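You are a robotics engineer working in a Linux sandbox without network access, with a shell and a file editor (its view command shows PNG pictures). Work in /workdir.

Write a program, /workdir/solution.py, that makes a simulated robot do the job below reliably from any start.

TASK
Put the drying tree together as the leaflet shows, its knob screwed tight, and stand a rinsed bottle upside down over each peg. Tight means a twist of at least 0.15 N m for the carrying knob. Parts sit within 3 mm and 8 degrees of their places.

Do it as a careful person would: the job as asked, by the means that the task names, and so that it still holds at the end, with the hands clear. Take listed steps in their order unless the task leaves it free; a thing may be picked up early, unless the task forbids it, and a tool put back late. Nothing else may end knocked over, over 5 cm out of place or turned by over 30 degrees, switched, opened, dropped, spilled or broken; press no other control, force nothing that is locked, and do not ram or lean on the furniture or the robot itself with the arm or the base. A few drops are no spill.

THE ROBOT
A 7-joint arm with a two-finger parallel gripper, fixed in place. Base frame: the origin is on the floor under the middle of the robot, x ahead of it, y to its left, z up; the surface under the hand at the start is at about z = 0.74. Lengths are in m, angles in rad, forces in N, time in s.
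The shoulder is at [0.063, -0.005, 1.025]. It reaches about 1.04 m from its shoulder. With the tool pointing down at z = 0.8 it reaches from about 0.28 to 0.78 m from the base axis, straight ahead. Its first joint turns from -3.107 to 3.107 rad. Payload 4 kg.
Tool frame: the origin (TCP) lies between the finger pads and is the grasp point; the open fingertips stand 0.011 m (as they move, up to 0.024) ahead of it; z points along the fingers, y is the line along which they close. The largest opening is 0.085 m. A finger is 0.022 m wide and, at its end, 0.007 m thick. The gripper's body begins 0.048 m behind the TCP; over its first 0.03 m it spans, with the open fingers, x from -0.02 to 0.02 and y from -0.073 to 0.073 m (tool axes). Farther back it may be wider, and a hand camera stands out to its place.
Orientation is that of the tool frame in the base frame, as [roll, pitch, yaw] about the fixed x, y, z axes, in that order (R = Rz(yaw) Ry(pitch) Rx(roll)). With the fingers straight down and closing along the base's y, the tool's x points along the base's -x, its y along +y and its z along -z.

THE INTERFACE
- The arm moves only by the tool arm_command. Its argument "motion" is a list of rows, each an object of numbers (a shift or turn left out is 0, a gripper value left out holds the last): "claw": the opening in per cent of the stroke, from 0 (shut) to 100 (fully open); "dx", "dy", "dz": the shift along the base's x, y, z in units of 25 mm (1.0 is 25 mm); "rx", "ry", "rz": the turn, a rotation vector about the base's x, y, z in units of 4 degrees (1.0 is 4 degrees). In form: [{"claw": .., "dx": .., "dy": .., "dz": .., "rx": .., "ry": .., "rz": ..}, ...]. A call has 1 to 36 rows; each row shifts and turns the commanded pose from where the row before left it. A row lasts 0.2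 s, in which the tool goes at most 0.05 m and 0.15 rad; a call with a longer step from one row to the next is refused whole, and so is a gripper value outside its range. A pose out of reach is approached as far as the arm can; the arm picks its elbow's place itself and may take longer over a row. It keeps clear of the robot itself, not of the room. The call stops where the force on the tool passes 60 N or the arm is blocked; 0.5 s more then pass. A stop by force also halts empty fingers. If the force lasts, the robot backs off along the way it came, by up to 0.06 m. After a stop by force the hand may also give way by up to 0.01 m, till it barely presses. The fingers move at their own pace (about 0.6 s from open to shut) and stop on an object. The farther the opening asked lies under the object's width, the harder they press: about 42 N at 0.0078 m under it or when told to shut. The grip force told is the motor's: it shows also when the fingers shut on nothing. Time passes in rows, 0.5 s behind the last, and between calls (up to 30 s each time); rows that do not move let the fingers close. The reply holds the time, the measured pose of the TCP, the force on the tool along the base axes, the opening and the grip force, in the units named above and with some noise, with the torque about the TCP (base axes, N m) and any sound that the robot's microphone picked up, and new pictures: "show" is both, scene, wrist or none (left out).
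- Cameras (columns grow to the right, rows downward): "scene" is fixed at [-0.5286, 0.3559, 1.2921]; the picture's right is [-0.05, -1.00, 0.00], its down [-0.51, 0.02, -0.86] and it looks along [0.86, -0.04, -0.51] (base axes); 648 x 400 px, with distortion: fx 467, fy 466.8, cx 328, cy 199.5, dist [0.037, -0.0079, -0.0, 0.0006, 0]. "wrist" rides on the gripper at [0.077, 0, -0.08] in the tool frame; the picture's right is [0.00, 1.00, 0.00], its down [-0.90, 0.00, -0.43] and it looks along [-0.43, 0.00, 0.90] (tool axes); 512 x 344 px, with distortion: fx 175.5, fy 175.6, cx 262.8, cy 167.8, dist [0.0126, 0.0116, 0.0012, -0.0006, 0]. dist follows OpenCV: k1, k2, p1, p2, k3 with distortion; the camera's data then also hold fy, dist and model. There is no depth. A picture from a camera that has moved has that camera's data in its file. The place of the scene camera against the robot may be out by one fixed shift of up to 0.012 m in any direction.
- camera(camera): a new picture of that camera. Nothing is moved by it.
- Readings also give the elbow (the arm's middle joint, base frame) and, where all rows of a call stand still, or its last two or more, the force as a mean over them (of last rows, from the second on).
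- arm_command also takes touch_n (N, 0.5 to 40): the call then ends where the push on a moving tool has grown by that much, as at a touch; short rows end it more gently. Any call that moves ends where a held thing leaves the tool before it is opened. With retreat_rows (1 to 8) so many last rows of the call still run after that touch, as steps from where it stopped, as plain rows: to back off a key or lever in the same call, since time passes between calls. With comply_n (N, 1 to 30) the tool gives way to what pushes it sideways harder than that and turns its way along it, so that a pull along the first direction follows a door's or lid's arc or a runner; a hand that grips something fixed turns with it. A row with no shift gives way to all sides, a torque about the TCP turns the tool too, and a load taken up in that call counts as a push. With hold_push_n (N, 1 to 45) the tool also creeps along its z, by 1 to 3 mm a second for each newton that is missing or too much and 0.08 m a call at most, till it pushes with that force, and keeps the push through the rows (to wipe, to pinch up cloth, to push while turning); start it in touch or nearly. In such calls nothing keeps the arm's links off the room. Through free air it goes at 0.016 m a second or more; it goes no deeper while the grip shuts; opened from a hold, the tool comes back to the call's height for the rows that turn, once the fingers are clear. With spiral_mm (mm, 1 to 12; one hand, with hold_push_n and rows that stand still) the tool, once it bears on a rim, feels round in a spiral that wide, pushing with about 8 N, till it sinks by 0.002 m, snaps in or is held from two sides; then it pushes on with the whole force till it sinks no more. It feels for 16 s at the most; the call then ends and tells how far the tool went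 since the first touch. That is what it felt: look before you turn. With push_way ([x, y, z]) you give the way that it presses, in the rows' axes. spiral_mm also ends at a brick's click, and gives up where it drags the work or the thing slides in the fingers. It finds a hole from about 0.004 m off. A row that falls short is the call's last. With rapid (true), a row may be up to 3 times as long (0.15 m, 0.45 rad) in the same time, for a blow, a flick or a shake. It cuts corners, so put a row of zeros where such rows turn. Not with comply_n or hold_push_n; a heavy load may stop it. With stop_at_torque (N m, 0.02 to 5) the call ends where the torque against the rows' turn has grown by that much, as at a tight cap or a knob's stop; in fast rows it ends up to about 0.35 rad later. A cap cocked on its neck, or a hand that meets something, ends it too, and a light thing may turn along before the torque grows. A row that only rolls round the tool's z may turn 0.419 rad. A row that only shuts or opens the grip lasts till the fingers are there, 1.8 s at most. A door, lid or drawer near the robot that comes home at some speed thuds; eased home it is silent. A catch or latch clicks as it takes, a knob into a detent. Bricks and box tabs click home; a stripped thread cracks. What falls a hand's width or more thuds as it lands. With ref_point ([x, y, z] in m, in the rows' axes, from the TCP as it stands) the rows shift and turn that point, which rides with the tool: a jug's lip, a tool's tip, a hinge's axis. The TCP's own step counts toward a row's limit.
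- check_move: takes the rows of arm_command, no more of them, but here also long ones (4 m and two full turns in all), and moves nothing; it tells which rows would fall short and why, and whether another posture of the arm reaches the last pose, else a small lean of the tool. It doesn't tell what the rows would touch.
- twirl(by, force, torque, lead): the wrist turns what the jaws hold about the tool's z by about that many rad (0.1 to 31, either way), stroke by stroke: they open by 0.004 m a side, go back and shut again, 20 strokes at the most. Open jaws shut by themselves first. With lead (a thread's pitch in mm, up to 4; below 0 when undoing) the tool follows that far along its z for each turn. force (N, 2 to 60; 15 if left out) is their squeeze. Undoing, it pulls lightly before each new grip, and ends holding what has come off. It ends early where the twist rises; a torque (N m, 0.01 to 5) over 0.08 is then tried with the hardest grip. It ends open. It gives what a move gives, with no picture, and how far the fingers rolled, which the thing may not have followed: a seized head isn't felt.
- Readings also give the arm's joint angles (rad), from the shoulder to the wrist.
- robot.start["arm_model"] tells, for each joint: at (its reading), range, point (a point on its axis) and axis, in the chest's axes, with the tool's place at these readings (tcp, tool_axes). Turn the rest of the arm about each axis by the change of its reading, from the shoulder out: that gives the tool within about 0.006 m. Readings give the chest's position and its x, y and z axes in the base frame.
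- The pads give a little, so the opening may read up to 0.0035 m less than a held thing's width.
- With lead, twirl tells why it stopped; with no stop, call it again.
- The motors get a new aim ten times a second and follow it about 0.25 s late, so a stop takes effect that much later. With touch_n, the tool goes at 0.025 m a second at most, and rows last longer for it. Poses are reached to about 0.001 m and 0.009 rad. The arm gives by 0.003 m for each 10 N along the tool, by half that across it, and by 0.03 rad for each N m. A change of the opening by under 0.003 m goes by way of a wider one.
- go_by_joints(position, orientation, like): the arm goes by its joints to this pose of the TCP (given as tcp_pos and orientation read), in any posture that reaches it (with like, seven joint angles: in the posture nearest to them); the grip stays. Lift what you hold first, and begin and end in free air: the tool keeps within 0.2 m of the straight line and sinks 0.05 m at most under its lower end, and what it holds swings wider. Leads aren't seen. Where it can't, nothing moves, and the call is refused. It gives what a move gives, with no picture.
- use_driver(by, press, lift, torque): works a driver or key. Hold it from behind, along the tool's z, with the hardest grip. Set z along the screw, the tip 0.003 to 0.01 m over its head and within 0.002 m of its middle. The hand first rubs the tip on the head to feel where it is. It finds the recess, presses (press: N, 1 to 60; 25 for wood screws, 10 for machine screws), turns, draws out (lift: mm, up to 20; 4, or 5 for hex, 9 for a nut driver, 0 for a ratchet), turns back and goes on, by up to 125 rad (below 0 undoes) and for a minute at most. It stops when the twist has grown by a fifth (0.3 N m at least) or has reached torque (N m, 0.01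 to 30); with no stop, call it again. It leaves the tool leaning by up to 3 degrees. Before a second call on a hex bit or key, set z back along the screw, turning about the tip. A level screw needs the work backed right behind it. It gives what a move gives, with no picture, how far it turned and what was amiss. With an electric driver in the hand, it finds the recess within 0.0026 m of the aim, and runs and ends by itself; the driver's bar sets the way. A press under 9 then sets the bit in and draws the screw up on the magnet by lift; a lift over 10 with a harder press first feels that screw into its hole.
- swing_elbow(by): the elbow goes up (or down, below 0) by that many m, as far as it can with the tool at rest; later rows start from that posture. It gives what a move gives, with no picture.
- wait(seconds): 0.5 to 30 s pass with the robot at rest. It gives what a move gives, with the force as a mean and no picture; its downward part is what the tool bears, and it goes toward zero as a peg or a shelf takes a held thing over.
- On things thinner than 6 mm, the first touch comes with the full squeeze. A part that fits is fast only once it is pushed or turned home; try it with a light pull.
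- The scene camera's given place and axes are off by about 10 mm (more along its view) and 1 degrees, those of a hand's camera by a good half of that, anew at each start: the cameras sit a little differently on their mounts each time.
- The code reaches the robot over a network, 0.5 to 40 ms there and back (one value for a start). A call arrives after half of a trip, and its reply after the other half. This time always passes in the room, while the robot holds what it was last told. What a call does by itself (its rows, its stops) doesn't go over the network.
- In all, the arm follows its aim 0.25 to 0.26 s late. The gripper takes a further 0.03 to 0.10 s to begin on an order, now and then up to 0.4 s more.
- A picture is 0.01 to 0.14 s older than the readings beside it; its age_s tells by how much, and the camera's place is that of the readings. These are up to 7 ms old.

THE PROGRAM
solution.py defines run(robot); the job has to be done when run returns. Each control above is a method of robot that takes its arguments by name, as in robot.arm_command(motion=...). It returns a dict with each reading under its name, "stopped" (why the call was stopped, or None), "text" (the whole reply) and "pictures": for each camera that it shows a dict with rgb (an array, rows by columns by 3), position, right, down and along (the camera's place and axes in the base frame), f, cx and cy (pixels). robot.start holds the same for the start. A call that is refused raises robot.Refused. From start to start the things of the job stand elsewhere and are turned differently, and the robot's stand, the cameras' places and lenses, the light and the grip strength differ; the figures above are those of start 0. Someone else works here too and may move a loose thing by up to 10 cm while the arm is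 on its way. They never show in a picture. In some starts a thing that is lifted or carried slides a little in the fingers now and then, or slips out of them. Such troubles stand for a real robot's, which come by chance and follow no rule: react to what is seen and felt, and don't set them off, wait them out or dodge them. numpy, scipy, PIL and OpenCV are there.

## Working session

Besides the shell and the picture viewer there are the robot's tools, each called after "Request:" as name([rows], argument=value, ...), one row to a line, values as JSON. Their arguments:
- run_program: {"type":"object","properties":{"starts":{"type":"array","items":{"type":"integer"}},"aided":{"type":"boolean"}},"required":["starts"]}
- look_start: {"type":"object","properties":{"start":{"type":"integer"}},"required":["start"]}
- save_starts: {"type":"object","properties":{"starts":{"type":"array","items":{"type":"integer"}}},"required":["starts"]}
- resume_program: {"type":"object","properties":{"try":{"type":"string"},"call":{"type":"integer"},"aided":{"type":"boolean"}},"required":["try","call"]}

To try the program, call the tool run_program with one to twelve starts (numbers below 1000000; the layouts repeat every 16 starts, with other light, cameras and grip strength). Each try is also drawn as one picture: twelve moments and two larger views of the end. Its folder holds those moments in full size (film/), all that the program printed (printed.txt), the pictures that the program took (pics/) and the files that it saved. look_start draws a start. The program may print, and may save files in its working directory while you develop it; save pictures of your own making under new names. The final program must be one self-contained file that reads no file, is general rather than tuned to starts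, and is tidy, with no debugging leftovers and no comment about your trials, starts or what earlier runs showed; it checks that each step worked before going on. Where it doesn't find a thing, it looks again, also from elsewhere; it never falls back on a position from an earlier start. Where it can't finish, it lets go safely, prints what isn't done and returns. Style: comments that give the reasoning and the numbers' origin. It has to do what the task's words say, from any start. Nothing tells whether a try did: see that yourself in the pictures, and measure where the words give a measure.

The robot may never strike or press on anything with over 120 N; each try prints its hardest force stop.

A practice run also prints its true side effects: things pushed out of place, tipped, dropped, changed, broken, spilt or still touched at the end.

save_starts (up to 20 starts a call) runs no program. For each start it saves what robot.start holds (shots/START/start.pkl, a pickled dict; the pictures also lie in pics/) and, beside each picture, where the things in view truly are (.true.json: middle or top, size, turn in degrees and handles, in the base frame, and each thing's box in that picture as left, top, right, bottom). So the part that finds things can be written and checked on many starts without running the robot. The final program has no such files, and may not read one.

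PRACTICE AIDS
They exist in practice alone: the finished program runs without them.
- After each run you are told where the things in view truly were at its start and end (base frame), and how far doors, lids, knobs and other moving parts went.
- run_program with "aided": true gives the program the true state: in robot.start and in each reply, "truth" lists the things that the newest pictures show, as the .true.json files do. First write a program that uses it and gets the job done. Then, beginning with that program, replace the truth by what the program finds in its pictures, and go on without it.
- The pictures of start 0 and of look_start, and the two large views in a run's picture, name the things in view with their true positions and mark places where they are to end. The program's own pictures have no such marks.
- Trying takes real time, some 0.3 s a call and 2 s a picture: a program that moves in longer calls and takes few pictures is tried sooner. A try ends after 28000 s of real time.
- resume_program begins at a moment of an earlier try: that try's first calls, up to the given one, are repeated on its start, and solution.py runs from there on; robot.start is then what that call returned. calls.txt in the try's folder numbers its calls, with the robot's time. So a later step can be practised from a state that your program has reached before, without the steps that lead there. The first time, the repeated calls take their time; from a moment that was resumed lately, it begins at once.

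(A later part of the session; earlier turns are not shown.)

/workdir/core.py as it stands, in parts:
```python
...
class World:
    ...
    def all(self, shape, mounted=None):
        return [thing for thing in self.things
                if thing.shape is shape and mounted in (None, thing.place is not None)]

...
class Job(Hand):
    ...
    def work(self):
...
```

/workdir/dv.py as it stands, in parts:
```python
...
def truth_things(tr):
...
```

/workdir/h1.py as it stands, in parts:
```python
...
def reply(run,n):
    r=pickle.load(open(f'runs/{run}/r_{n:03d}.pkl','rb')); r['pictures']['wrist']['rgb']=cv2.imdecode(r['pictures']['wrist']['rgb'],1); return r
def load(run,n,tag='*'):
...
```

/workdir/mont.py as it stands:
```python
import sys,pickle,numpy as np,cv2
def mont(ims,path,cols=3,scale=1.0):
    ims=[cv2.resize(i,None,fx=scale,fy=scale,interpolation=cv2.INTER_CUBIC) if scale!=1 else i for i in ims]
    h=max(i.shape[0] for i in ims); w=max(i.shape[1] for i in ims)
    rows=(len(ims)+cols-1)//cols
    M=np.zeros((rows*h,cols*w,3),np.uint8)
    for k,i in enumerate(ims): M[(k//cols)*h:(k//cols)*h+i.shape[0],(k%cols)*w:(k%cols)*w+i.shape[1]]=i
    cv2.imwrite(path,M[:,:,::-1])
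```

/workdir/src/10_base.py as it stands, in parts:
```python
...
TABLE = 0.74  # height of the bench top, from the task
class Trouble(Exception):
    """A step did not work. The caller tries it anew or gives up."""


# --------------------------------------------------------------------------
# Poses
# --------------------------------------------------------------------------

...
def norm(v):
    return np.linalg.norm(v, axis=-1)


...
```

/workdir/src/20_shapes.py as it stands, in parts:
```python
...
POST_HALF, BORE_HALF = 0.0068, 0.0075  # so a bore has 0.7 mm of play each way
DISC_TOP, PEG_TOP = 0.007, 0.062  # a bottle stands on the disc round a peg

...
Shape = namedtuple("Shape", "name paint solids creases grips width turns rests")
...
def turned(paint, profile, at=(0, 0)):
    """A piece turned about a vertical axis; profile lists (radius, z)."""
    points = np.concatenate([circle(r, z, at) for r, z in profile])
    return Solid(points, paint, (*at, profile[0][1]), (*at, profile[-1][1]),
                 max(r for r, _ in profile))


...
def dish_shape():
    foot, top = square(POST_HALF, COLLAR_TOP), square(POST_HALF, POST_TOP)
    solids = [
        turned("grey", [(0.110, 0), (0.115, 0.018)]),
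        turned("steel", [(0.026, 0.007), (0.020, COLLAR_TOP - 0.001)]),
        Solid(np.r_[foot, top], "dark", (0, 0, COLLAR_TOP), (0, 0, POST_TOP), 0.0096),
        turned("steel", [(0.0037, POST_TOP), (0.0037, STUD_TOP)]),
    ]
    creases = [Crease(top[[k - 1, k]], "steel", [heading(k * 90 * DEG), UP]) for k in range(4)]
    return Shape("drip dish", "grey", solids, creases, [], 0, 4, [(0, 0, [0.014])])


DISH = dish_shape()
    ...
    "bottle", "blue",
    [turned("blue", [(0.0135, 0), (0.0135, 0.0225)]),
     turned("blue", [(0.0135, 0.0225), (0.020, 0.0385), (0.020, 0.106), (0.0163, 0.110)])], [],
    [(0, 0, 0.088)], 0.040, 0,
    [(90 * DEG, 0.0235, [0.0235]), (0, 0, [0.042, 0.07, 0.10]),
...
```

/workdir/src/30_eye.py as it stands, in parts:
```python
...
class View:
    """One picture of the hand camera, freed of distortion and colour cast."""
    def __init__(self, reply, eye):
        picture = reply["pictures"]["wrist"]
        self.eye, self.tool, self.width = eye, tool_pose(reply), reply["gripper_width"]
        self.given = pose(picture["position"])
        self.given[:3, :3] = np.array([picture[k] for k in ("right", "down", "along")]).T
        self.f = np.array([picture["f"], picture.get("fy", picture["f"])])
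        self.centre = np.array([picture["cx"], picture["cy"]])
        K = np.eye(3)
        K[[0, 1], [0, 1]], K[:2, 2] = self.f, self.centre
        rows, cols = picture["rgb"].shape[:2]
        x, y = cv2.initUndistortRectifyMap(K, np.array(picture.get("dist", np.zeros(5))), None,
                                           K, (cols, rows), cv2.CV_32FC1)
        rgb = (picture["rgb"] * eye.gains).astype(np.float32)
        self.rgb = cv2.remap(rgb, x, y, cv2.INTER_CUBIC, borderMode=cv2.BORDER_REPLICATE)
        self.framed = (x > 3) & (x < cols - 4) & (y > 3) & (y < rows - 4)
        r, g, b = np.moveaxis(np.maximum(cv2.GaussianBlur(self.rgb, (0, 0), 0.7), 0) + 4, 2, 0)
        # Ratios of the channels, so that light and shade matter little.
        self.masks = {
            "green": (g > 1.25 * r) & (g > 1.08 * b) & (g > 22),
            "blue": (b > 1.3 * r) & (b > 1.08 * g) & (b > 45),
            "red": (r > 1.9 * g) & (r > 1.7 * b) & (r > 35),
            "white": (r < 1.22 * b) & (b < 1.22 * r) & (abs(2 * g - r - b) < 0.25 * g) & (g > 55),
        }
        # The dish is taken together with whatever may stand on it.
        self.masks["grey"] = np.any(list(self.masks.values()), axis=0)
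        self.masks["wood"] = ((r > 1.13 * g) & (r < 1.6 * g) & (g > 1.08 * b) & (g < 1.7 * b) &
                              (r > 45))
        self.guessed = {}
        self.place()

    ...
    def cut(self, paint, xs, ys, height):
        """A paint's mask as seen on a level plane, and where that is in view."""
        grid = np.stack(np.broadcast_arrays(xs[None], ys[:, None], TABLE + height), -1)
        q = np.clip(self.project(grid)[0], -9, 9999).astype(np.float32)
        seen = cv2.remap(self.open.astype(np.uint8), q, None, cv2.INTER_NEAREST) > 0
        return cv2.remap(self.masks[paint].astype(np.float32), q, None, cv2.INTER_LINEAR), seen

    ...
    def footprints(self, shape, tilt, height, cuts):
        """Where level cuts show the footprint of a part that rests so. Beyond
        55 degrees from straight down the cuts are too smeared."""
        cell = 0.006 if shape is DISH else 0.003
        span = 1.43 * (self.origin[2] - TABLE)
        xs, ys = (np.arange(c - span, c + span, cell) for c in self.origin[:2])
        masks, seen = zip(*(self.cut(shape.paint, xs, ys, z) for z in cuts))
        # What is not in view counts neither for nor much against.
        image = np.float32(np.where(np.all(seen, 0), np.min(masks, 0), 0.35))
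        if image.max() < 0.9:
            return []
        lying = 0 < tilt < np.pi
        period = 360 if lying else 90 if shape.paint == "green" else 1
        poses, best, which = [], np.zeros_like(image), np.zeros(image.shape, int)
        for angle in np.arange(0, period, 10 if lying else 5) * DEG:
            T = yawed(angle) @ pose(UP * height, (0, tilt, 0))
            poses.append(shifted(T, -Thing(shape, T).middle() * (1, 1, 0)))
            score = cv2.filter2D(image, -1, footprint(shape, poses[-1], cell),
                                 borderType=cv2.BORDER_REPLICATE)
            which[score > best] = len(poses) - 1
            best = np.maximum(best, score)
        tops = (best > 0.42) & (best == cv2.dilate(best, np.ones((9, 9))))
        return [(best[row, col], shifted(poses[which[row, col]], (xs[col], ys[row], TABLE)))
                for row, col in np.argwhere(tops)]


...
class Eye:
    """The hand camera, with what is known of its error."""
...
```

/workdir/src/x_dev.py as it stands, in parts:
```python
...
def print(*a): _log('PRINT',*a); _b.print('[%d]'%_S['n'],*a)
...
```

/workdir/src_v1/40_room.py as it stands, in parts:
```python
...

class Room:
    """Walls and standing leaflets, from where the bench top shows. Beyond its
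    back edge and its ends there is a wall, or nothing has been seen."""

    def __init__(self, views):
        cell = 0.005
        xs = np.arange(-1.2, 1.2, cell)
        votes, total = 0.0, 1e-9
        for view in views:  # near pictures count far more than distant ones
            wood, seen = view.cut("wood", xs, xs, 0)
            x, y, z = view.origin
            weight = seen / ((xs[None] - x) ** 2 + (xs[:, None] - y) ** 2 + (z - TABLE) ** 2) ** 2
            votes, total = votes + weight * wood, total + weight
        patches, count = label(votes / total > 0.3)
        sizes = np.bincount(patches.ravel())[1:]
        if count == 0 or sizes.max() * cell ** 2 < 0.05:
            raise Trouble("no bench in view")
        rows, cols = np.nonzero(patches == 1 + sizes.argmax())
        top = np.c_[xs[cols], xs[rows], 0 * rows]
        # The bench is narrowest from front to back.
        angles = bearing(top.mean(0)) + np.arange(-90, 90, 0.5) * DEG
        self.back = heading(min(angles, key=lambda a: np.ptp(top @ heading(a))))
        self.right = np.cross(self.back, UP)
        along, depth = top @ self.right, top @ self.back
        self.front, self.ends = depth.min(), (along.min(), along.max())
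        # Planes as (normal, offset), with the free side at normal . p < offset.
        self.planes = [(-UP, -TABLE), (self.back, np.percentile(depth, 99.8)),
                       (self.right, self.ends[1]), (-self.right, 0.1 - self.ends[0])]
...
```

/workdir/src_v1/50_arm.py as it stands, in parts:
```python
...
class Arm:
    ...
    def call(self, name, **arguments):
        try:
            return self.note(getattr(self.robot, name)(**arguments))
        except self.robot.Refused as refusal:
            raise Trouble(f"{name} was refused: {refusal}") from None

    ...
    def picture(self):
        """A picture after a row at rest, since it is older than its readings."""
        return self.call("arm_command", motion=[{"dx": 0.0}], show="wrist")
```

```bash
cd /workdir && cat src/70_scout.py
```

```text
# --------------------------------------------------------------------------
# Getting about and looking round
# --------------------------------------------------------------------------

# How well a pose is known before a fit: shift x, y, z, then turn about them.
STANDING = (FREE, FREE, 1e-4, 1e-4, 1e-4, FREE)  # flat on the bench
RESTING = (FREE, FREE, 0.005, 0.1, 0.1, FREE)  # perhaps on a rim or another part
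SEEN = (0.01, 0.01, 0.001, 0.015, 0.015, 0.2)  # found before; may have been nudged
SEATED = (0.0007, 0.0007, 0.0005, 0.008, 0.008, 0.04)  # within a bore's play
VIEWING = 0.28  # tool height for looking round: the fingers clear the finished tree
TOUCH = 3  # N; the least that stands clear of the force reading's noise


class Scout:
    """Moves the hand through free air, and keeps the world up to date."""

    def __init__(self, robot):
        self.arm = Arm(robot)
        self.eye = Eye(robot.start["pictures"]["wrist"]["rgb"])
        self.world = World(Chain(robot.start))
        self.things = self.world.things
        self.dish = None
        self.tree_moved = False
        self.lost_near = None  # where a part has gone missing

    def travel(self, goal, T):
        """Go to the tool pose T, in the posture goal, by a free route."""
        arm, chain = self.arm, self.world.chain
        if norm(difference(arm.T, T)[:3]) < 0.02 and abs(goal - arm.q).max() < 0.3:
            arm.line(T)
            return
        way = self.world.route(arm.q, goal, arm.width)
        # In legs short enough for the arm to go straight from joints to joints.
        stops = [q for a, b in itertools.pairwise(way) if abs(b - a).max() > 1e-6
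                 for q in np.linspace(a, b, 2 + int(abs(b - a)[:6].max() / 0.9))[1:]]
        for q in stops:
            arm.by_joints(T if q is stops[-1] else chain.forward(q[None])[0][0], q)

    def look(self):
        view = View(self.arm.picture(), self.eye)
        if self.world.held:
            self.world.held.T = view.tool @ self.world.hold
        return view

    def look_from(self, point, side, tilt=0.0):
        """A picture from about this place, or none if the hand cannot go there."""
        options = [(hand_pose(point + UP * up + self.world.room.back * back, side + turn, tilt),
                    10 * (up + abs(back)) + abs(turn))
                   for up in (0, 0.04) for back in (0, -0.05) for turn in (0, -0.4, 0.4)]
        poses, costs = map(np.array, zip(*options))
        try:
            i, q = self.world.choose(poses, 0, self.arm.width, self.arm.q, costs)
            self.travel(q, poses[i])
        except Trouble as trouble:
            if self.arm.reply["stopped"]:
                raise
            print(f"A look is left out: {trouble}")
            return []
        return [self.look()]

    def sides(self, point, turns):
        """Stations over a point, the camera turned by these angles from the
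        bench's back, in the order that suits the wrist."""
        sense = np.sign(self.arm.q[6]) * DEG
        return [(point, bearing(self.world.room.back) + sense * turn) for turn in turns]

    def agrees(self, thing, view, share=0.7):
        count, found = view.match(thing, self.things)
        return count >= 20 and found >= share

    def look_round(self):
        """Pictures to all sides from where the hand starts, which is known to
        be free; 0.35 m over the bench it is above all that stands there."""
        arm, chain = self.arm, self.world.chain
        views = [self.look()]
        arm.line(shifted(arm.T, UP * max(0.0, TABLE + 0.35 - arm.T[2, 3])))
        out = arm.T[:3, 3] - chain.shoulder
        point = (chain.shoulder * (1, 1, 0) + min(0.44, norm(out[:2])) * heading(bearing(out)) +
                 UP * (TABLE + 0.35))
        for turn in np.sign(arm.q[6]) * np.array([90, 0, -90]) * DEG:
            T = hand_pose(point, bearing(out) + turn, 20 * DEG * (turn == 0))
            for swing in SWINGS:
                try:
                    arm.by_joints(T, chain.solve(T[None], swing)[0])
                except Trouble:
                    if arm.reply["stopped"]:
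                        raise
                else:
                    views.append(self.look())
                    break
        self.world.room = Room(views)
        return views

    def stations(self, near):
        """Places to look from, all over the bench, the nearest to a point first."""
        room = self.world.room
        alongs = np.arange(room.ends[1] - 0.18, room.ends[0] + 0.1, -0.22)
        ahead = bearing(room.back)
        places = [(room.spot(along, depth, VIEWING), ahead + turn * DEG, tilt * DEG)
                  for along in alongs
                  for depth, turn, tilt in ((0.18, 0, 15), (0.14, 80, 0), (0.22, -80, 0))]
        return sorted(places, key=lambda place: norm(place[0][:2] - near[:2]))

    def spot_dish(self, view):
        """The dish's rough place in this picture, if it shows."""
        for score, T in view.guesses(DISH)[:1]:
            if score > 0.55:
                return T[:3, 3]
        return None

    def find_dish(self, views):
        """Find the dish and measure it from several sides. The first time,
        that also tells how the camera sits on the hand."""
        room, stations = self.world.room, self.stations(self.arm.T[:3, 3])
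        for _ in range(8):
            places = [at for at in map(self.spot_dish, views) if at is not None]
            if not places:
                views = self.look_from(*stations.pop(0))
                continue
            place = places[-1]
            if self.dish is None:
                self.dish = Thing(DISH, pose(place))
                self.things.append(self.dish)
            self.move_tree(shifted(self.dish.T, place - self.dish.T[:3, 3]))
            # The post's width shows its turn. Steps of 67.5 degrees spread the
            # views evenly over its faces, so that blur does not bias it.
            height = VIEWING if len(self.tree()) > 1 or self.world.held else 0.2
            poses = self.sides(place + UP * height, (101, 34, -34, -101))
            if not self.eye.calibrated:  # the camera's own turn shows only from off the post's axis
                poses += [(place + UP * VIEWING + 0.04 * room.back + along * room.right,
                           bearing(room.back), 15 * DEG) for along in (0.2, -0.17)]
            views = []
            for station in poses:
                views += self.look_from(*station)
                at = self.spot_dish(views[-1]) if views else None
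                if at is not None and norm(at - place) > 0.03:
                    break
            else:
                if len(views) >= 3 and self.measure_dish(views):
                    self.tree_moved = False
                    return views
            views = views[-1:]
        raise Trouble("the drip dish was not found")

    def tree(self):
        return [self.dish] + [thing for thing in self.things if thing.place]

    def move_tree(self, T):
        """The dish has the pose T; what is on it has gone along."""
        move = T @ inverse(self.dish.T)
        for thing in self.tree():
            thing.T = move @ thing.T

    def fit_tree(self, views, spread, reaches, **options):
        was = self.dish.T
        self.eye.fit([(self.dish, views, spread)], self.things, reaches, **options)
        found, self.dish.T = self.dish.T, was
        self.move_tree(found)

    def measure_dish(self, views):
        first = not self.eye.calibrated
        self.fit_tree(views, STANDING, (14, 10, 6, 4, 3), mount=first, creases=False)
        if not all(self.agrees(self.dish, view, 0.6) for view in views):
            return False
        self.eye.calibrated = True
        for view in views:
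            view.place()
        self.eye.fit_turn(self.tree()[:2], views[:4], self.things)
        self.fit_tree(views, (*STANDING[:5], 0.05), (4, 3, 2, 2), mount=first)
        return True

    def see_tree(self, view):
        """Refit the dish and the stars on it, and see that they have not moved."""
        was = self.dish.T
        self.fit_tree([view], (0.002, 0.002, 1e-4, 1e-4, 1e-4, 0.005), (6, 4, 2, 2))
        marks = [thing for thing in self.tree() if thing.shape.paint in ("grey", "green")]
        for star in marks[1:]:
            self.eye.fit([(star, [view], SEATED)], self.things, (7, 4, 2, 2), creases=False)
        counts, shares = np.transpose([view.match(thing, self.things) for thing in marks])
        if counts @ shares < 0.55 * counts.sum() or norm(self.dish.T[:3, 3] - was[:3, 3]) > 0.005:
            self.tree_moved = True
            raise Trouble("the dish is no longer where it was")

    def missing(self):
        return [shape for shape, count in KIT if len(self.world.all(shape)) < count]

    def detect(self, views):
        """Add the missing parts that two or more of these pictures agree on.
        A print on a leaflet is flat and small, and the other kit's parts have
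        other outlines, so these fail."""
        for shape in self.missing():
            guesses = [(score, T, view) for view in views for score, T in view.guesses(shape)]
            for _, T, view in sorted(guesses, key=lambda guess: -guess[0])[:50]:
                thing = Thing(shape, T)
                if shape in self.missing() and not self.known(thing):
                    if self.confirm(thing, view, views) and not self.known(thing):
                        self.things.append(thing)

    def known(self, thing):
        return any(norm(other.middle() - thing.middle()) < 0.028
                   for other in self.world.all(thing.shape))

    def confirm(self, thing, view, views):
        starts = [thing.T]
        if 45 * DEG < lean(thing.T) < 135 * DEG:  # a footprint hardly tells end from end
            middle = pose(thing.middle())
            starts.append(middle @ yawed(np.pi) @ inverse(middle) @ thing.T)
        best = (0.0,)
        for k, thing.T in enumerate(starts):
            self.eye.fit([(thing, [view], RESTING)], self.things, (8, 5, 3), creases=False)
            if not self.agrees(thing, view, 0.5):
                continue
            seen_in = sorted(views, key=lambda v: -v.match(thing, self.things)[0])[:4]
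            self.eye.fit([(thing, seen_in, RESTING)], self.things, (8, 5, 3, 2), creases=False)
            good = [v for v in seen_in if self.agrees(thing, v)]
            if len(good) >= 2:
                best = max(best, (sum(v.match(thing, self.things)[1] for v in good), k, thing.T, good))
        if len(best) == 1:
            return False
        thing.T, good = best[2:]
        if lean(thing.T) < 5 * DEG and abs(thing.T[2, 3] - TABLE) < 0.003:
            thing.T = shifted(upright(thing.T), UP * (TABLE - thing.T[2, 3]))
            self.eye.fit([(thing, good, STANDING)], self.things, (3, 2), creases=False)
        return True

    def search(self, near, views=(), most=9):
        """Look for whatever is missing, beginning near a point."""
        views, self.lost_near = list(views), None
        for station in self.stations(near)[:most]:
            self.detect(views[-8:])
            if not self.missing():
                return
            views += self.look_from(*station)
        self.detect(views[-8:])

    def survey(self):
        """Find the bench, the dish and all the parts."""
        self.arm.claw(STROKE)
        wide = self.look_round()
        views = self.find_dish(wide)
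        for view in wide:
            view.place()
        room = self.world.room = Room(wide + views)
        middle = self.dish.T[:3, 3] @ room.right
        for along in (middle - 0.36, room.ends[1] - 0.16):
            views += self.look_from(room.spot(along, 0.19, VIEWING), bearing(room.back), 15 * DEG)
        self.world.room = Room(wide + views)
        self.search(self.dish.T[:3, 3], views)

    def track(self, thing, views, spread=SEEN):
        """Refit a thing in new pictures. Tells whether it is still about there."""
        was = thing.T
        self.eye.fit([(thing, views, spread)], self.things, (10, 6, 3, 2), creases=False)
        counts, shares = np.transpose([view.match(thing, self.things) for view in views])
        if counts.sum() < 20 or counts @ shares < 0.6 * counts.sum():
            thing.T = was
        return thing.T is not was

    def lose(self, thing, why):
        """Strike a part off; it will be looked for anew."""
        self.things.remove(thing)
        self.lost_near = thing.middle()
        raise Trouble(f"the {thing.shape.name} {why}")
```

```bash
cd /workdir && cat src/80_job.py
```

```text
# --------------------------------------------------------------------------
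# Handling
# --------------------------------------------------------------------------

class Place:
    """Where one part belongs: at a point in the axes of the part that bears
    it, down a post or peg that ends at the height top."""

    def __init__(self, shape, base, point, top):
        self.shape, self.base, self.point = shape, base, np.array(point)
        self.depth = top - point[2]

    def seats(self):
        """The part's pose there, in all the ways in which it may be turned."""
        seat = upright(self.base.T @ pose(self.point))
        return np.array([seat @ yawed(angle * DEG)
                         for angle in range(0, 360, 360 // (self.shape.turns or 24))])

    def holds(self, thing):
        """Within the task's 3 mm and 8 degrees?"""
        seats = self.seats()
        turn = min(norm(difference(seat, thing.T)[3:]) for seat in seats)
        off = norm(thing.middle() - Thing(self.shape, seats[0]).middle())
        return off < 0.003 and (turn if self.shape.paint == "green" else lean(thing.T)) < 8 * DEG


class Hand(Scout):
    """Takes parts and puts them down, looking before and after each step."""

    def __init__(self, robot):
        super().__init__(robot)
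        self.first_hold = None  # as gripped, or as it was after the last slide
        self.taken_from = None

    @contextmanager
    def dip(self):
        """Whatever happens down there, the hand comes straight up again."""
        arm, top = self.arm, self.arm.T[2, 3]
        try:
            yield
        finally:
            arm.line(shifted(arm.T, UP * (top - arm.T[2, 3])), step=0.014)

    def pick(self, place):
        """A loose part for this place, with a grip and the posture over it.
        Far ones go first, while the tree leaves the most ways open."""
        world = self.world
        loose = sorted(world.all(place.shape, mounted=False), key=lambda thing: (
            world.doubt * world.dice.random() - norm(thing.middle() - world.chain.shoulder)))
        for thing in loose:
            try:
                return thing, *world.plan(thing, place.seats(), place.depth + HEADROOM)
            except Trouble:
                continue
        raise Trouble(f"no {place.shape.name} that can be gripped was found")

    def take(self, thing, grip, q):
        """Grip a loose part and lift it."""
        arm, world, shape = self.arm, self.world, thing.shape
        width, planned = opening(shape), thing.T
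        arm.claw(width)
        self.travel(q, shifted(planned @ grip, UP * HOVER))
        view = self.look()
        if not self.track(thing, [view]):
            self.lose(thing, "is no longer where it was")
        change = difference(planned, thing.T)
        if norm(change[:3]) > 0.008 or norm(change[3:]) > 8 * DEG:
            raise Trouble(f"the {shape.name} has moved")
        T = thing.T @ grip
        if shape is SLEEVE:  # only its bore tells how it is turned
            self.eye.fit_turn([thing], [view], self.things)
        if not arm.can_reach(T):
            raise Trouble(f"the arm cannot reach the {shape.name} that way")
        arm.line(shifted(T, UP * HOVER))
        with self.dip():
            if not arm.line(T, touch_n=TOUCH):
                raise Trouble(f"the hand touched something on its way to the {shape.name}")
            arm.claw(0)
            if abs(arm.width - shape.width) > 0.005:
                arm.claw(width)
                raise Trouble(f"the fingers did not close on the {shape.name}")
            # Closing pads centre the part and set its axis square to them.
            hold = inverse(arm.T) @ thing.T
            point, axis = min(apply(hold, np.array(shape.grips)), key=norm), hold[:3, 2]
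            hold = pose(point * (1, 0, 1), np.cross(axis, axis * (1, 0, 1))) @ shifted(hold, -point)
            world.held, world.hold = thing, hold
            self.first_hold, self.taken_from = hold, thing.T
        self.check_grip()

    def check_grip(self):
        """See that the part is still between the fingers."""
        arm, world, thing = self.arm, self.world, self.world.held
        if thing and (arm.reply["stopped"] or arm.width < thing.shape.width - 0.004):
            arm.claw(0)
            if arm.width < 0.003:
                thing.T, world.held = arm.T @ world.hold, None
                self.lose(thing, "slipped out of the fingers")

    def see_held(self, view):
        """Measure how the part sits in the fingers. It can slide and swing
        between the pads, and hardly move in any other way. One picture shows
        that poorly, so a slide is believed only where it fits clearly better."""
        thing, tool = self.world.held, view.tool

        def refit(hold, slide, swing, reaches):
            thing.T = tool @ hold
            # The spread about the TCP in tool axes, carried over to the part's
            # origin; and the part may roll about the stretch that is gripped.
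            lever, axis = thing.T[:3, 3] - tool[:3, 3], thing.T[:3, 2]
            M = np.kron(np.eye(2), tool[:3, :3])
            M[:3, 3:] = np.cross(tool[:3, :3].T, lever).T
            roll = 0.05 * np.r_[np.cross(axis, lever), axis]
            spread = M * (slide, 0.0005, slide, 0.008, swing, 0.008)
            self.eye.fit([(thing, [view], spread @ spread.T + np.outer(roll, roll))],
                         self.things, reaches)
            return view.match(thing, self.things)[1], inverse(tool) @ thing.T

        share, hold = refit(self.first_hold, 0.001, 0.012, (4, 3, 2, 2))
        if share < 0.88:
            starts = [pose((x, 0, z), (0, swing * DEG, 0)) @ self.first_hold
                      for x, z, swing in [(0, 0, 0), (0, 0, 8), (0, 0, -8), (0, 0.008, 0),
                                          (0.008, 0, 0), (-0.008, 0, 0)]]
            slid = max((refit(start, 0.006, 0.1, (12, 8, 5, 3, 2)) for start in starts),
                       key=lambda fit: fit[0])
            if slid[0] > share + 0.12:
                share, hold = slid
                self.first_hold = hold
        if share > 0.5:
            self.world.hold = hold
        thing.T = tool @ self.world.hold
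        if share <= 0.5:
            raise Trouble(f"the {thing.shape.name} does not show in the fingers as it should")

    def release(self):
        thing = self.world.held
        thing.T, self.world.held = self.arm.T @ self.world.hold, None
        self.arm.claw(opening(thing.shape))

    def set_down(self):
        """Put the held part back where it was taken from."""
        arm, world = self.arm, self.world
        turns = np.arange(-180, 180, 15) * DEG if world.held.shape.turns == 0 else np.zeros(1)
        poses = np.array([self.taken_from @ yawed(turn) @ inverse(world.hold) for turn in turns])
        i, q = world.choose(poses, HOVER, opening(world.held.shape), arm.q, abs(turns))
        self.travel(q, shifted(poses[i], UP * HOVER))
        with self.dip():
            arm.line(shifted(poses[i], UP * 0.005), touch_n=TOUCH)
            if not arm.reply["stopped"]:
                arm.line(shifted(poses[i], UP * -0.002), step=0.001, touch_n=TOUCH)
            self.release()

    def put(self, place):
        """Slide the held part down its post or peg, and let go."""
        arm, world, thing = self.arm, self.world, self.world.held
        name, top = thing.shape.name, place.depth
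        i, q = world.choose(place.seats() @ inverse(world.hold), top + HEADROOM,
                            opening(thing.shape), arm.q)

        def aim(height):
            return shifted(place.seats()[i] @ inverse(world.hold), UP * height)

        def measure():
            self.check_grip()
            view = self.look()
            self.see_held(view)
            self.see_tree(view)
            return difference(aim(0), arm.T)

        self.travel(q, aim(top + HEADROOM))
        with self.dip():
            for _ in range(5):
                off = measure()
                if norm(off[:2]) < 0.002 and off[2] < top + 0.013 and norm(off[3:]) < 2 * DEG:
                    break
                arm.line(aim(top + 0.01), step=0.01, touch_n=TOUCH)
            else:
                raise Trouble(f"the {name} could not be lined up")
            # In stages, since each takes out what the one before went astray;
            # the square post begins 16 mm under the top. The last creeps.
            for height in (top - 0.006, top - 0.013, top - 0.026, 0.003):
                if height >= 0.003 and not arm.line(aim(height), step=0.005, touch_n=TOUCH):
                    break
            else:
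                arm.line(aim(-0.001), step=0.001, touch_n=TOUCH)
            left = measure()[2]
            if left > 0.003:
                raise Trouble(f"the {name} caught {1000 * left:.0f} mm over its seat")
            self.release()
            thing.T, thing.place = place.seats()[i], place

    def inspect(self, thing):
        """See that a part has stayed in its place. Where the picture from
        here leaves doubt, look from three more sides."""
        view = self.look()
        self.see_tree(view)
        if not (self.track(thing, [view]) and thing.place.holds(thing)):
            self.judge(thing, self.look_over(thing))

    def look_over(self, thing):
        point = thing.middle() * (1, 1, 0) + UP * (TABLE + VIEWING)
        views = [view for station in self.sides(point, (110, 0, -110))
                 for view in self.look_from(*station)]
        for view in views:
            self.see_tree(view)
        return views

    def judge(self, thing, views):
        if not self.track(thing, views, RESTING):
            self.lose(thing, "is not to be seen in its place")
        if not thing.place.holds(thing):
            thing.place = None
            raise Trouble(f"the {thing.shape.name} does not sit right")


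# --------------------------------------------------------------------------
# The job
# --------------------------------------------------------------------------

ATTEMPTS = 10  # for each step
TWIST = 0.25  # N m; 0.15 is asked for, and the wrist's reading is noisy
LEAD = 1.25  # mm a turn, as for an M8 stud


class Job(Hand):

    def __init__(self, robot):
        super().__init__(robot)
        self.home = self.arm.q, self.arm.T
        self.tight = False
        self.failed_puts = 0  # with the present grip

    def persist(self, step, *arguments):
        """Do a step. After a trouble, find out how things stand and try anew,
        with other grips and ways."""
        for attempt in range(ATTEMPTS):
            self.world.doubt = 0.15 * attempt
            try:
                self.check_grip()
                if self.tree_moved:
                    self.find_dish([self.look()])
                if self.lost_near is not None and not self.world.held:
                    self.search(self.lost_near)
                return step(*arguments)
            except Trouble as trouble:
                print(f"Trouble: {trouble}")
        raise Trouble(f"given up after {ATTEMPTS} attempts")

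    def occupant(self, place):
        return next((thing for thing in self.things if thing.place is place), None)

    def fill(self, place):
        """Bring a part to its place, from wherever the last attempt ended."""
        world = self.world
        if world.held and self.failed_puts >= 3:
            self.set_down()
        if not world.held and not self.occupant(place):
            if not world.all(place.shape, mounted=False):
                self.search(self.dish.T[:3, 3], most=18)
            self.take(*self.pick(place))
            self.failed_puts = 0
        if world.held:
            self.failed_puts += 1
            self.put(place)
        self.inspect(self.occupant(place))

    def tighten(self, place):
        """Screw the knob down, the hand in line with the post."""
        arm, world = self.arm, self.world
        if not self.occupant(place):
            self.fill(place)
        knob = self.occupant(place)
        poses, costs = grips(knob)
        poses = poses[costs == 0]
        i, q = world.choose(upright(knob.T) @ poses, 0.04, opening(KNOB), arm.q)
        arm.claw(opening(KNOB))
        self.travel(q, shifted(upright(knob.T) @ poses[i], UP * 0.04))
        self.see_tree(self.look())
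        T = upright(knob.T) @ poses[i]
        T[:2, 3] = self.dish.T[:2, 3]
        with self.dip():
            arm.line(shifted(T, UP * 0.025))
            if not arm.line(T, touch_n=TOUCH):
                raise Trouble("the hand touched something on its way to the knob")
            # The thread takes 35 rad, and a call gives some 15.
            for _ in range(5):
                stopped = arm.call("twirl", by=31, force=20, torque=TWIST, lead=LEAD)["stopped"]
                if stopped:
                    break
            knob.T = shifted(knob.T, UP * (arm.T[2, 3] - T[2, 3]))
            arm.claw(opening(KNOB))
        view = self.look()
        self.see_tree(view)
        self.track(knob, [view], (0.0005, 0.0005, 0.005, 0.008, 0.008, FREE))
        proud = knob.T[2, 3] - (place.seats()[0][2, 3] - THREAD)
        if "rose to the torque" not in (stopped or "") or proud > 0.0025:
            raise Trouble(f"the knob stands {1000 * proud:.0f} mm high; turning ended so: {stopped}")
        place.point[2] -= THREAD
        self.tight = True

    def pegs(self, star):
        """A star's pegs. The hand comes at them best from the left or right,
        so those in front and behind go first, while it is still free there."""
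        out = heading(bearing(star.T[:3, 3] - self.world.chain.shoulder))
        places = [Place(BOTTLE, star, (x, y, DISC_TOP), PEG_TOP) for x, y, _ in star.shape.grips]
        return sorted(places, key=lambda place: -abs(star.T[:3, :3] @ place.point @ out))

    def finish(self, pegs):
        """Look at all the bottles once more, and put right what is not."""
        for place in pegs:
            if not self.occupant(place):
                self.fill(place)
        views = self.look_over(self.dish)
        for thing in self.world.all(BOTTLE, mounted=True):
            if sum(view.match(thing, self.things)[0] for view in views) >= 40:
                if not (self.track(thing, views) and thing.place.holds(thing)):
                    self.judge(thing, self.look_over(thing))

    def work(self):
        self.survey()
        for shape, height in STACK:
            place = Place(shape, self.dish, (0, 0, height), STUD_TOP)
            self.persist(self.fill, place)
        self.persist(self.tighten, place)
        pegs = [peg for shape in (LARGE_STAR, SMALL_STAR) for peg in self.pegs(*self.world.all(shape))]
        for place in pegs:
            self.persist(self.fill, place)
        self.persist(self.finish, pegs)

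    def withdraw(self):
        """Let go of anything that is held, and go back to where the hand began."""
        if self.world.held:
            self.set_down()
        if self.world.room:
            self.travel(*self.home)

    def report(self):
        undone = [f"{count - len(self.world.all(shape, mounted=True))} x {shape.name} not in place"
                  for shape, count in KIT if len(self.world.all(shape, mounted=True)) < count]
        undone += ["knob not tight"] * (not self.tight) + ["hand not empty"] * bool(self.world.held)
        print("Not done: " + "; ".join(undone) if undone else "The tree and all its bottles are up.")


def run(robot):
    job = Job(robot)
    for stage in (job.work, lambda: job.persist(job.withdraw)):
        try:
            stage()
        except Trouble as trouble:
            print(f"Stopped: {trouble}")
    job.report()
```

```bash
cd /workdir && cat src/x_dev.py build.py h1.py m.py h5.py
```

```text
# ---------------- development only ----------------
import pickle as _pk, time as _tm, builtins as _b, os as _os, traceback as _tb
np.set_printoptions(precision=1,suppress=True,linewidth=200)
_LOG=open('log.txt','w'); _S={'n':0,'t0':_tm.time(),'truth':[],'job':None,'aim':None}
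_NAMES={'drip dish':DISH,'large peg star':LARGE_STAR,'small peg star':SMALL_STAR,'spacer sleeve':SLEEVE,'carrying knob':KNOB,'rinsed bottle':BOTTLE}
_MID={'drip dish':.081,'large peg star':.031,'small peg star':.031,'spacer sleeve':.035,'carrying knob':.034,'bottle':.055}
def _log(*a): _b.print(*a,file=_LOG,flush=True)
def print(*a): _log('PRINT',*a); _b.print('[%d]'%_S['n'],*a)
_KEYS={'stopped','text','clock','tcp_pos','orientation','wrist_force','wrist_torque','gripper_width','grasp_force','joint angles','elbow','chest position','chest axes','pictures','truth',"joints allow a turn about the tool's z of",'mean force'}
_call=Arm.call
def _c(self,name,**k):
    T0=self.T; _S['n']+=1; aim,_S['aim']=_S['aim'],None
    try: r=_call(self,name,**k)
    except Trouble as e: _log('  %d'%_S['n'],'REFUSED',name,e,np.round(self.q,2).tolist(),'->',np.round(k.get('like',0),2).tolist()); raise
    if 'truth' in r: _S['truth']=r['truth']
    m=k.get('motion',[{}])
    if 'show' in k: _pk.dump({a:b for a,b in r.items() if a!='pictures'}|{'pictures':{'wrist':r['pictures']['wrist']|{'rgb':cv2.imencode('.png',r['pictures']['wrist']['rgb'])[1]}}},open('r_%03d.pkl'%_S['n'],'wb'))
    _log('  %d'%_S['n'],'%.0fs'%r['clock'],name[:5],'claw%.0f'%m[0]['claw'] if 'claw' in m[0] else '','pic' if 'show' in k else '','touch' if 'touch_n' in k else '','d',difference(T0,self.T)[:3]*1e3,
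         *(['res',difference(aim,self.T)*[1e3,1e3,1e3,57,57,57]] if aim is not None else []),*(['q',np.round(self.q,2).tolist()] if name[0]=='g' else []),'z%.1f'%((self.T[2,3]-TABLE)*1e3),'F',r['wrist_force'],'w%.1f'%(r['gripper_width']*1e3),(r['stopped'] or '')[:110],*[f'{a}:{str(r[a])[:120]}' for a in r if a not in _KEYS])
    return r
Arm.call=_c
def _err(t):
    c=apply(t.T,UP*_MID[t.shape.name]); L=[u for u in _S['truth'] if _NAMES.get(u['name']) is t.shape]
    if not L: return t.shape.name[:6]+' -'
    u=min(L,key=lambda u:norm(c-u['centre']))
    return '%s %s lean %.1f/%s%s'%(t.shape.name[:6],(c-u['centre'])*1e3,lean(t.T)/DEG,u['tilt'],' yaw %.1f'%(wrapped(bearing(t.T[:3,0])-u['yaw']*DEG,np.pi/2)/DEG) if t.shape.turns else '')
def _wrap(cls,name,after=None,before=None):
    f=getattr(cls,name,None)
    if f is None: return
    def g(self,*a,**k):
        if before: before(self,*a,**k)
        try: return f(self,*a,**k)
        finally:
            if after:
                try: after(self,*a,**k)
                except Exception: _log(_tb.format_exc())
    setattr(cls,name,g)
def _state(self,tag):
    _pk.dump(dict(n=_S['n'],mount=self.eye.mount,gains=self.eye.gains,things=[(t.shape.name,t.T,t.place is not None,t is self.world.held) for t in self.things],hold=self.world.hold,first=self.first_hold,room=self.world.room.__dict__ if tag!='held' else None,q=self.arm.q),open('st_%03d_%s.pkl'%(_S['n'],tag),'wb'))
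def _off(t): return ('off',(t.middle()-Thing(t.shape,t.place.seats()[0]).middle())*1e3) if t.place else ()
def _a_track(self,t,V,*a,**k): _log('  TRACK',_err(t),*['%d/%.2f'%v.match(t,self.things) for v in V],*_off(t)); _state(self,'track')
def _b_held(self,v): _S['hold']=self.world.hold; _S['first']=self.first_hold; _state(self,'held')
def _a_held(self,v):
    t=self.world.held
    if t: _log('  HELD',_err(t),'%d/%.2f'%v.match(t,self.things),'change',difference(_S['hold'],self.world.hold)*[1e3,1e3,1e3,57,57,57],'SLID' if self.first_hold is not _S['first'] else '')
def _a_tree(self,v): _log('  TREE',*[_err(t)+' %d/%.2f'%v.match(t,self.things) for t in self.tree() if t.shape.paint in('green','grey')])
_wrap(Arm,'line',None,lambda s,T,*a,**k:_S.update(aim=T))
_wrap(Arm,'can_reach',None,lambda s,T:_S.update(n=_S['n']+1))
_wrap(Job,'track',_a_track); _wrap(Job,'see_held',_a_held,_b_held); _wrap(Job,'see_tree',_a_tree)
_wrap(Job,'survey',lambda s:_log('SURVEY missing',[m.name for m in s.missing()],difference(np.eye(4),s.eye.mount)*1e3))
_wrap(Job,'search',lambda s,*a,**k:(_log('SEARCH missing',[m.name for m in s.missing()]),_state(s,'search')))
_wrap(Job,'find_dish',lambda s,*a,**k:_log('DISH',_err(s.dish) if s.dish else None))
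_wrap(Job,'pick',None,lambda s,*a:_state(s,'pick'))
_wrap(Job,'take',None,lambda s,t,*a:_log('TAKE',t.shape.name,t.middle()*1e3,'lean %.0f'%(lean(t.T)/DEG),'real %.0fs'%(_tm.time()-_S['t0'])))
_wrap(Job,'put',None,lambda s,p:_log('PUT at',p.point*1e3,'slant %.0f camz %.2f'%(180-lean(s.world.hold)/DEG,s.world.hold[0,2])))
_wrap(Job,'set_down',None,lambda s:_log('SET DOWN'))
_wrap(Job,'tighten',None,lambda s,*a:_log('TIGHTEN'))
_wrap(Job,'finish',None,lambda s,*a:_log('FINISH'))
_wrap(Job,'report',None,lambda s,*a:_b.print('real %.0fs, sim %.0fs, %d calls'%(_tm.time()-_S['t0'],s.arm.reply['clock'],_S['n'])))
import glob,sys
s=''.join(open(f).read() for f in sorted(glob.glob('/workdir/src/[0-8]*.py')))
s=s.rstrip('\n')+'\n'
open('/workdir/core.py','w').write(s)
if len(sys.argv)>1:
    open('/workdir/solution.py','w').write(s+(open('/workdir/src/'+sys.argv[1]).read() if sys.argv[1]!='final' else ''))
from dv import *
import glob,sys
SH={x.name:x for x in NAMES.values()}
def reply(run,n):
    r=pickle.load(open(f'runs/{run}/r_{n:03d}.pkl','rb')); r['pictures']['wrist']['rgb']=cv2.imdecode(r['pictures']['wrist']['rgb'],1); return r
def load(run,n,tag='*'):
    L=sorted(glob.glob(f'runs/{run}/st_*_{tag}.pkl'),key=lambda f:abs(int(f.split('st_')[-1][:3])-n-0.1))
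    s=pickle.load(open(L[0],'rb')); r=reply(run,n)
    eye=Eye(r['pictures']['wrist']['rgb']); eye.gains=s['gains']; eye.mount=s['mount']; eye.calibrated=True
    v=View(r,eye); things=[];held=None
    for nm,T,m,h in s['things']:
        t=Thing(SH[nm],T); t.place=m or None; things.append(t)
        if h: held=t; t.T=v.tool@s['hold']
    return s,eye,v,things,held
# python3 m.py run cols scale calls...
from h1 import *
ims=[]
for n in sys.argv[4:]:
    s,eye,v,things,held=load(sys.argv[1],int(n)); im=draw(v,things,hand=False); cv2.putText(im,n,(20,30),0,1,(0,255,255),2); ims.append(im)
mont(ims,'v/m1.png',int(sys.argv[2]),float(sys.argv[3]))
from h1 import *
ims=[]
for run,ns in (('010_start3',(2,5,7,9,11,13,15,17,19,21)),('010_start2',(339,344,346,350,352,354,358,360))):
    for n in ns:
        r=reply(run,n); eye=Eye(reply(run,2)['pictures']['wrist']['rgb']); v=View(r,eye)
        print(run,n,[(round(float(s),2),T[:2,3].round(3).tolist()) for s,T in v.guesses(DISH)[:3]])
        if run[-1]=='2' and n in(344,346,350): ims+=[np.clip(v.rgb,0,255).astype(np.uint8),np.dstack([v.masks['grey']*v.open*255]*3).astype(np.uint8)]
mont(ims[0::2]+ims[1::2],'v/m1.png',3,1)
```

View /workdir/start0/pics/000_scene.png

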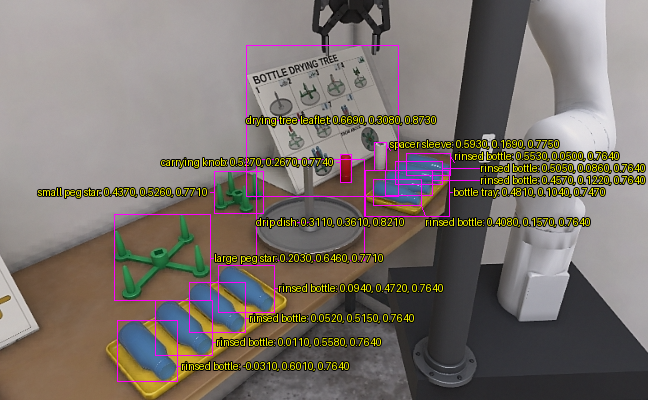

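```bash
cd /workdir && ls runs runs/010_start3 | head -80 && cat dv.py | head -60 && cat t3.py && nproc
```

```text
runs:
002_start0
003_start0
004_start0
005_start0
006_start0
007_start10
007_start12
007_start15
007_start2
007_start4
007_start5
007_start6
007_start7
008_start0
008_start12
008_start13
008_start15
008_start2
008_start5
008_start7
008_start9
009_start0
010_start1
010_start2
010_start3
010_start4

runs/010_start3:
calls.txt
film
film.png
log.txt
pics
printed.txt
r_002.pkl
r_005.pkl
r_007.pkl
r_009.pkl
r_011.pkl
r_013.pkl
r_015.pkl
r_017.pkl
r_019.pkl
r_021.pkl
r_023.pkl
r_025.pkl
r_027.pkl
r_029.pkl
r_031.pkl
r_033.pkl
r_035.pkl
r_037.pkl
r_039.pkl
r_041.pkl
r_043.pkl
r_045.pkl
r_047.pkl
r_050.pkl
r_053.pkl
r_055.pkl
r_057.pkl
r_059.pkl
r_061.pkl
r_063.pkl
r_065.pkl
r_067.pkl
r_069.pkl
r_071.pkl
r_074.pkl
r_077.pkl
r_079.pkl
r_081.pkl
r_083.pkl
r_085.pkl
r_087.pkl
r_089.pkl
r_091.pkl
r_093.pkl
r_095.pkl
from core import *
from mont import mont
import pickle,time
np.set_printoptions(precision=2,suppress=True,linewidth=170)
NAMES={'drip dish':DISH,'large peg star':LARGE_STAR,'small peg star':SMALL_STAR,'spacer sleeve':SLEEVE,'carrying knob':KNOB,'rinsed bottle':BOTTLE}
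def truth_things(tr):
    out=[]
    for t in tr:
        sh=NAMES.get(t['name'])
        if not sh: continue
        c=np.array(t['centre'])
        if sh is BOTTLE and t['tilt']>45:
            T=pose((c[0],c[1],.7635),UP*(t['yaw']+90)*DEG)@pose(turn=(0,np.pi/2,0))@pose((0,0,-.055))
        else: T=pose((c[0],c[1],t['foot_top_z'][0]),UP*t['yaw']*DEG)
        out.append(Thing(sh,T))
    return out
def draw(view,things,k=2,hand=True):
    im=cv2.resize(np.clip(view.rgb,0,255).astype(np.uint8),None,fx=k,fy=k,interpolation=cv2.INTER_CUBIC).copy()
    if hand:
        cs,_=cv2.findContours(cv2.resize(view.open.astype(np.uint8),None,fx=k,fy=k),cv2.RETR_LIST,cv2.CHAIN_APPROX_SIMPLE); cv2.drawContours(im,cs,-1,(255,255,0),1)
    for t in things:
        l=view.outline(t,view.cover(t,things))
        if not len(l.points): continue
        e=view.edges(l,3)
        for q,m in zip(view.project(l.points)[0],e):
            cv2.circle(im,tuple(((q+.5)*k*8-4).astype(int)),6,(255,0,255) if abs(m)<1.3 else (255,0,0),-1,cv2.LINE_AA,3)
    return im
# offline survey test
from dv import *
import json,sys
class R: pass
for s in (0,2,5,9,13,15):
    o=pickle.load(open(f'runs/008_start{s}/looks.pkl','rb')); r=R(); r.start=o[0]
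    J=Job(r); V=[View(x,J.eye) for x in o]; t0=time.time()
    TT=truth_things(json.load(open(f'shots/{s}/pics/000_scene.true.json'))['things'])
    print(s,[None if a is None else int(1e3*norm(a-TT[0].T[:3,3])) for a in map(J.spot_dish,V)])
    J.move_tree(J.spot_dish(V[5])); ok=J.measure_dish(V[6:12]); [v.place() for v in V]
    print('  ',ok,difference(np.eye(4),J.eye.mount)*1e3,'%.1fs'%(time.time()-t0)); t0=time.time()
    J.detect(V[6:]); print('   missing',[m.name for m in J.missing()],'%.1fs'%(time.time()-t0))
    for t in J.things:
        u=min([u for u in TT if u.shape is t.shape],key=lambda u:norm(u.middle()-t.middle()))
        d=difference(u.T,t.T); print('    ',t.shape.name[:7],d[:3]*1e3,'ax %.1f'%(np.arccos(min(1,u.T[:3,2]@t.T[:3,2]))/DEG),'yaw %.1f'%(wrapped(d[5],np.pi/2)/DEG) if t.shape.turns else '',end=';')
    print()
2
```

```bash
cd /workdir && cp -r src src_v2 && python3 - <<'E'
import re
def sub(f,a,b,n=1):
    s=open(f).read(); assert s.count(a)>=1,(f,a); assert n!=1 or s.count(a)==1,(f,a,s.count(a)); open(f,'w').write(s.replace(a,b))
# base
sub('src/10_base.py','''    """A step did not work. The caller tries it anew or gives up."""
''','''    """A step did not work. The caller tries it anew or gives up."""


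class Refusal(Trouble):
    """The robot declined a call, so nothing has moved."""
''')
sub('src/50_arm.py','raise Trouble(f"{name} was refused','raise Refusal(f"{name} was refused')
# shapes
sub('src/20_shapes.py','DISC_TOP, PEG_TOP = 0.007, 0.062','DISC_TOP, PEG_TOP = 0.0075, 0.062')
sub('src/20_shapes.py','''    [turned("blue", [(0.0135, 0), (0.0135, 0.0225)]),
     turned("blue", [(0.0135, 0.0225), (0.020, 0.0385), (0.020, 0.106), (0.0163, 0.110)])], [],
''','''    [turned("blue", [(0.0136, 0), (0.0133, 0.0215)]),
     turned("blue", [(0.0133, 0.0215), (0.0198, 0.038), (0.0198, 0.1065), (0.0163, 0.1104)])], [],
''')
sub('src/20_shapes.py','''return Shape("drip dish", "grey", solids, creases, [], 0, 4, [(0, 0, [0.014])])''','''return Shape("drip dish", "grey", solids, creases, [], 0, 4, [])''')
# eye
sub('src/30_eye.py','''        self.masks = {
            "green": (g > 1.25 * r) & (g > 1.08 * b) & (g > 22),
            "blue": (b > 1.3 * r) & (b > 1.08 * g) & (b > 45),
            "red": (r > 1.9 * g) & (r > 1.7 * b) & (r > 35),
            "white": (r < 1.22 * b) & (b < 1.22 * r) & (abs(2 * g - r - b) < 0.25 * g) & (g > 55),
        }
        # The dish is taken together with whatever may stand on it.
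        self.masks["grey"] = np.any(list(self.masks.values()), axis=0)
        self.masks["wood"] = ((r > 1.13 * g) & (r < 1.6 * g) & (g > 1.08 * b) & (g < 1.7 * b) &
                              (r > 45))
''','''        self.masks = {
            "green": (g > 1.25 * r) & (g > 1.08 * b) & (g > 22),
            "blue": (b > 1.3 * r) & (b > 1.08 * g) & (b > 45),
            "red": (r > 1.9 * g) & (r > 1.7 * b) & (r > 35),
            "white": (r < 1.22 * b) & (b < 1.3 * r) & (abs(2 * g - r - b) < 0.25 * g) & (g > 55),
            "wood": (r > 1.13 * g) & (r < 1.6 * g) & (g > 1.08 * b) & (g < 1.7 * b) & (r > 45),
        }
        self.masks["grey"] = ~self.masks["wood"]  # the dish, with whatever stands on it
''')
sub('src/30_eye.py','''        rgb = (picture["rgb"] * eye.gains).astype(np.float32)
''','''        # Overexposed pixels have no cast; the cap keeps them white.
        rgb = np.minimum(picture["rgb"] * eye.gains, 255 * eye.gains.min()).astype(np.float32)
''')
sub('src/30_eye.py','''        cell = 0.006 if shape is DISH else 0.003
        span = 1.43 * (self.origin[2] - TABLE)
''','''        cell, span = 0.003, 1.43 * (self.origin[2] - TABLE)
''')
# room
sub('src/40_room.py','''class Room:
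    """Walls and standing leaflets, from where the bench top shows. Beyond its
    back edge and its ends there is a wall, or nothing has been seen."""

    def __init__(self, views):
        cell = 0.005
        xs = np.arange(-1.2, 1.2, cell)
        votes, total = 0.0, 1e-9
        for view in views:  # near pictures count far more than distant ones
            wood, seen = view.cut("wood", xs, xs, 0)
            x, y, z = view.origin
            weight = seen / ((xs[None] - x) ** 2 + (xs[:, None] - y) ** 2 + (z - TABLE) ** 2) ** 2
            votes, total = votes + weight * wood, total + weight
        patches, count = label(votes / total > 0.3)
        sizes = np.bincount(patches.ravel())[1:]
        if count == 0 or sizes.max() * cell ** 2 < 0.05:
            raise Trouble("no bench in view")
        rows, cols = np.nonzero(patches == 1 + sizes.argmax())
        top = np.c_[xs[cols], xs[rows], 0 * rows]
''','''CELL = 0.005
GRID = np.arange(-1.2, 1.2, CELL)  # x and y of a map of all that is within reach


def wood_map(views, height):
    """For each cell of the map at this height, in what share of the pictures
    it shows bare wood, and whether any shows it. Near pictures count far more
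    than distant ones."""
    votes, total = 0.0, 0.0
    for view in views:
        wood, seen = view.cut("wood", GRID, GRID, height)
        x, y, z = view.origin
        weight = seen / ((GRID[None] - x) ** 2 + (GRID[:, None] - y) ** 2 + (z - TABLE) ** 2) ** 2
        votes, total = votes + weight * wood, total + weight
    return votes / (total + 1e-9), total > 0


class Room:
    """Walls and standing leaflets, from where the bench top shows. Beyond its
    back edge and its ends there is a wall, or nothing has been seen."""

    def __init__(self, views):
        patches, count = label(wood_map(views, 0)[0] > 0.3)
        sizes = np.bincount(patches.ravel())[1:]
        if count == 0 or sizes.max() * CELL ** 2 < 0.05:
            raise Trouble("no bench in view")
        rows, cols = np.nonzero(patches == 1 + sizes.argmax())
        top = np.c_[GRID[cols], GRID[rows], 0 * rows]
''')
s=open('src/40_room.py').read().rstrip('\n')+'''

    def round_patches(self, views):
        """Places on the bench that could be the dish's, the likeliest first:
        no wood shows inside its 115 mm rim, and wood does outside it."""
        wood, seen = wood_map(views, 0.014)
        steps = CELL * np.arange(-30, 31)
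        radius = np.hypot(*np.meshgrid(steps, steps))

        def ring_mean(image, inner, outer):
            ring = np.float32((radius >= inner) & (radius <= outer))
            return cv2.filter2D(np.float32(image), -1, ring / ring.sum())

        # What is not in view counts neither for nor against.
        balance = np.where(seen, 2 * wood - 1, 0)
        score = (ring_mean(balance, 0.122, 0.15) - ring_mean(balance, 0.07, 0.108)) / 2
        rows, cols = np.nonzero((score > 0.3) & (score == cv2.dilate(score, np.ones((21, 21)))))
        places = np.c_[GRID[cols], GRID[rows], TABLE + 0 * rows][np.argsort(-score[rows, cols])]
        return [place for place in places if place @ self.back > self.front + 0.05 and
                all(place @ normal < offset - 0.05 for normal, offset in self.planes[1:])]
'''
open('src/40_room.py','w').write(s)
E
python3 build.py && cat > h6.py <<'E'
from h1 import *
import json
def sc(room,views):
    wood, seen = wood_map(views, 0.014); steps = CELL * np.arange(-30, 31); radius = np.hypot(*np.meshgrid(steps, steps))
    def rm(image, inner, outer):
        ring = np.float32((radius >= inner) & (radius <= outer)); return cv2.filter2D(np.float32(image), -1, ring / ring.sum())
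    b=np.where(seen, 2 * wood - 1, 0); s=(rm(b, 0.122, 0.15) - rm(b, 0.07, 0.108)) / 2
    return lambda p: s[int(round((p[1]+1.2)/CELL)),int(round((p[0]+1.2)/CELL))]
def show(tag,room,V,true):
    f=sc(room,V); print(tag,[(int(1e3*norm((p-true)[:2])),round(float(f(p)),2)) for p in room.round_patches(V)[:3]])
def tr(s): return truth_things(json.load(open(f'shots/{s}/pics/000_scene.true.json'))['things'])[0].T[:3,3]
for s in (0,2,5,7,9,12,13,15):
    o=pickle.load(open(f'runs/008_start{s}/looks.pkl','rb')); eye=Eye(o[0]['pictures']['wrist']['rgb']); V=[View(x,eye) for x in o]
    show(s,Room(V[:5]),V[:5],tr(s))
for s in (1,2,3,4):
    run=f'010_start{s}'; ns=sorted(int(f[-7:-4]) for f in glob.glob(f'runs/{run}/r_*.pkl'))
    eye=Eye(reply(run,ns[0])['pictures']['wrist']['rgb']); V=[View(reply(run,n),eye) for n in ns[:10]]; room=Room(V[:4])
    show(run,room,V[:4],tr(s))
    for k in range(10): show(f'    {ns[k]}',room,V[k:k+1],tr(s))
    if s==2:
        for n in (339,344,346,350,352,354,358,360): show(f'    {n}',room,[View(reply(run,n),eye)],tr(s))
E
python3 h6.py
```

```text
0 [(1, 0.96), (610, 0.47), (274, 0.36)]
2 [(3, 0.95), (319, 0.42), (296, 0.4)]
5 [(5, 0.88), (634, 0.37), (871, 0.37)]Traceback (most recent call last):
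  File "/workdir/h6.py", line 13, in <module>
    o=pickle.load(open(f'runs/008_start{s}/looks.pkl','rb')); eye=Eye(o[0]['pictures']['wrist']['rgb']); V=[View(x,eye) for x in o]
                  ~~~~^^^^^^^^^^^^^^^^^^^^^^^^^^^^^^^^^^^^^
FileNotFoundError: [Errno 2] No such file or directory: 'runs/008_start7/looks.pkl'
```

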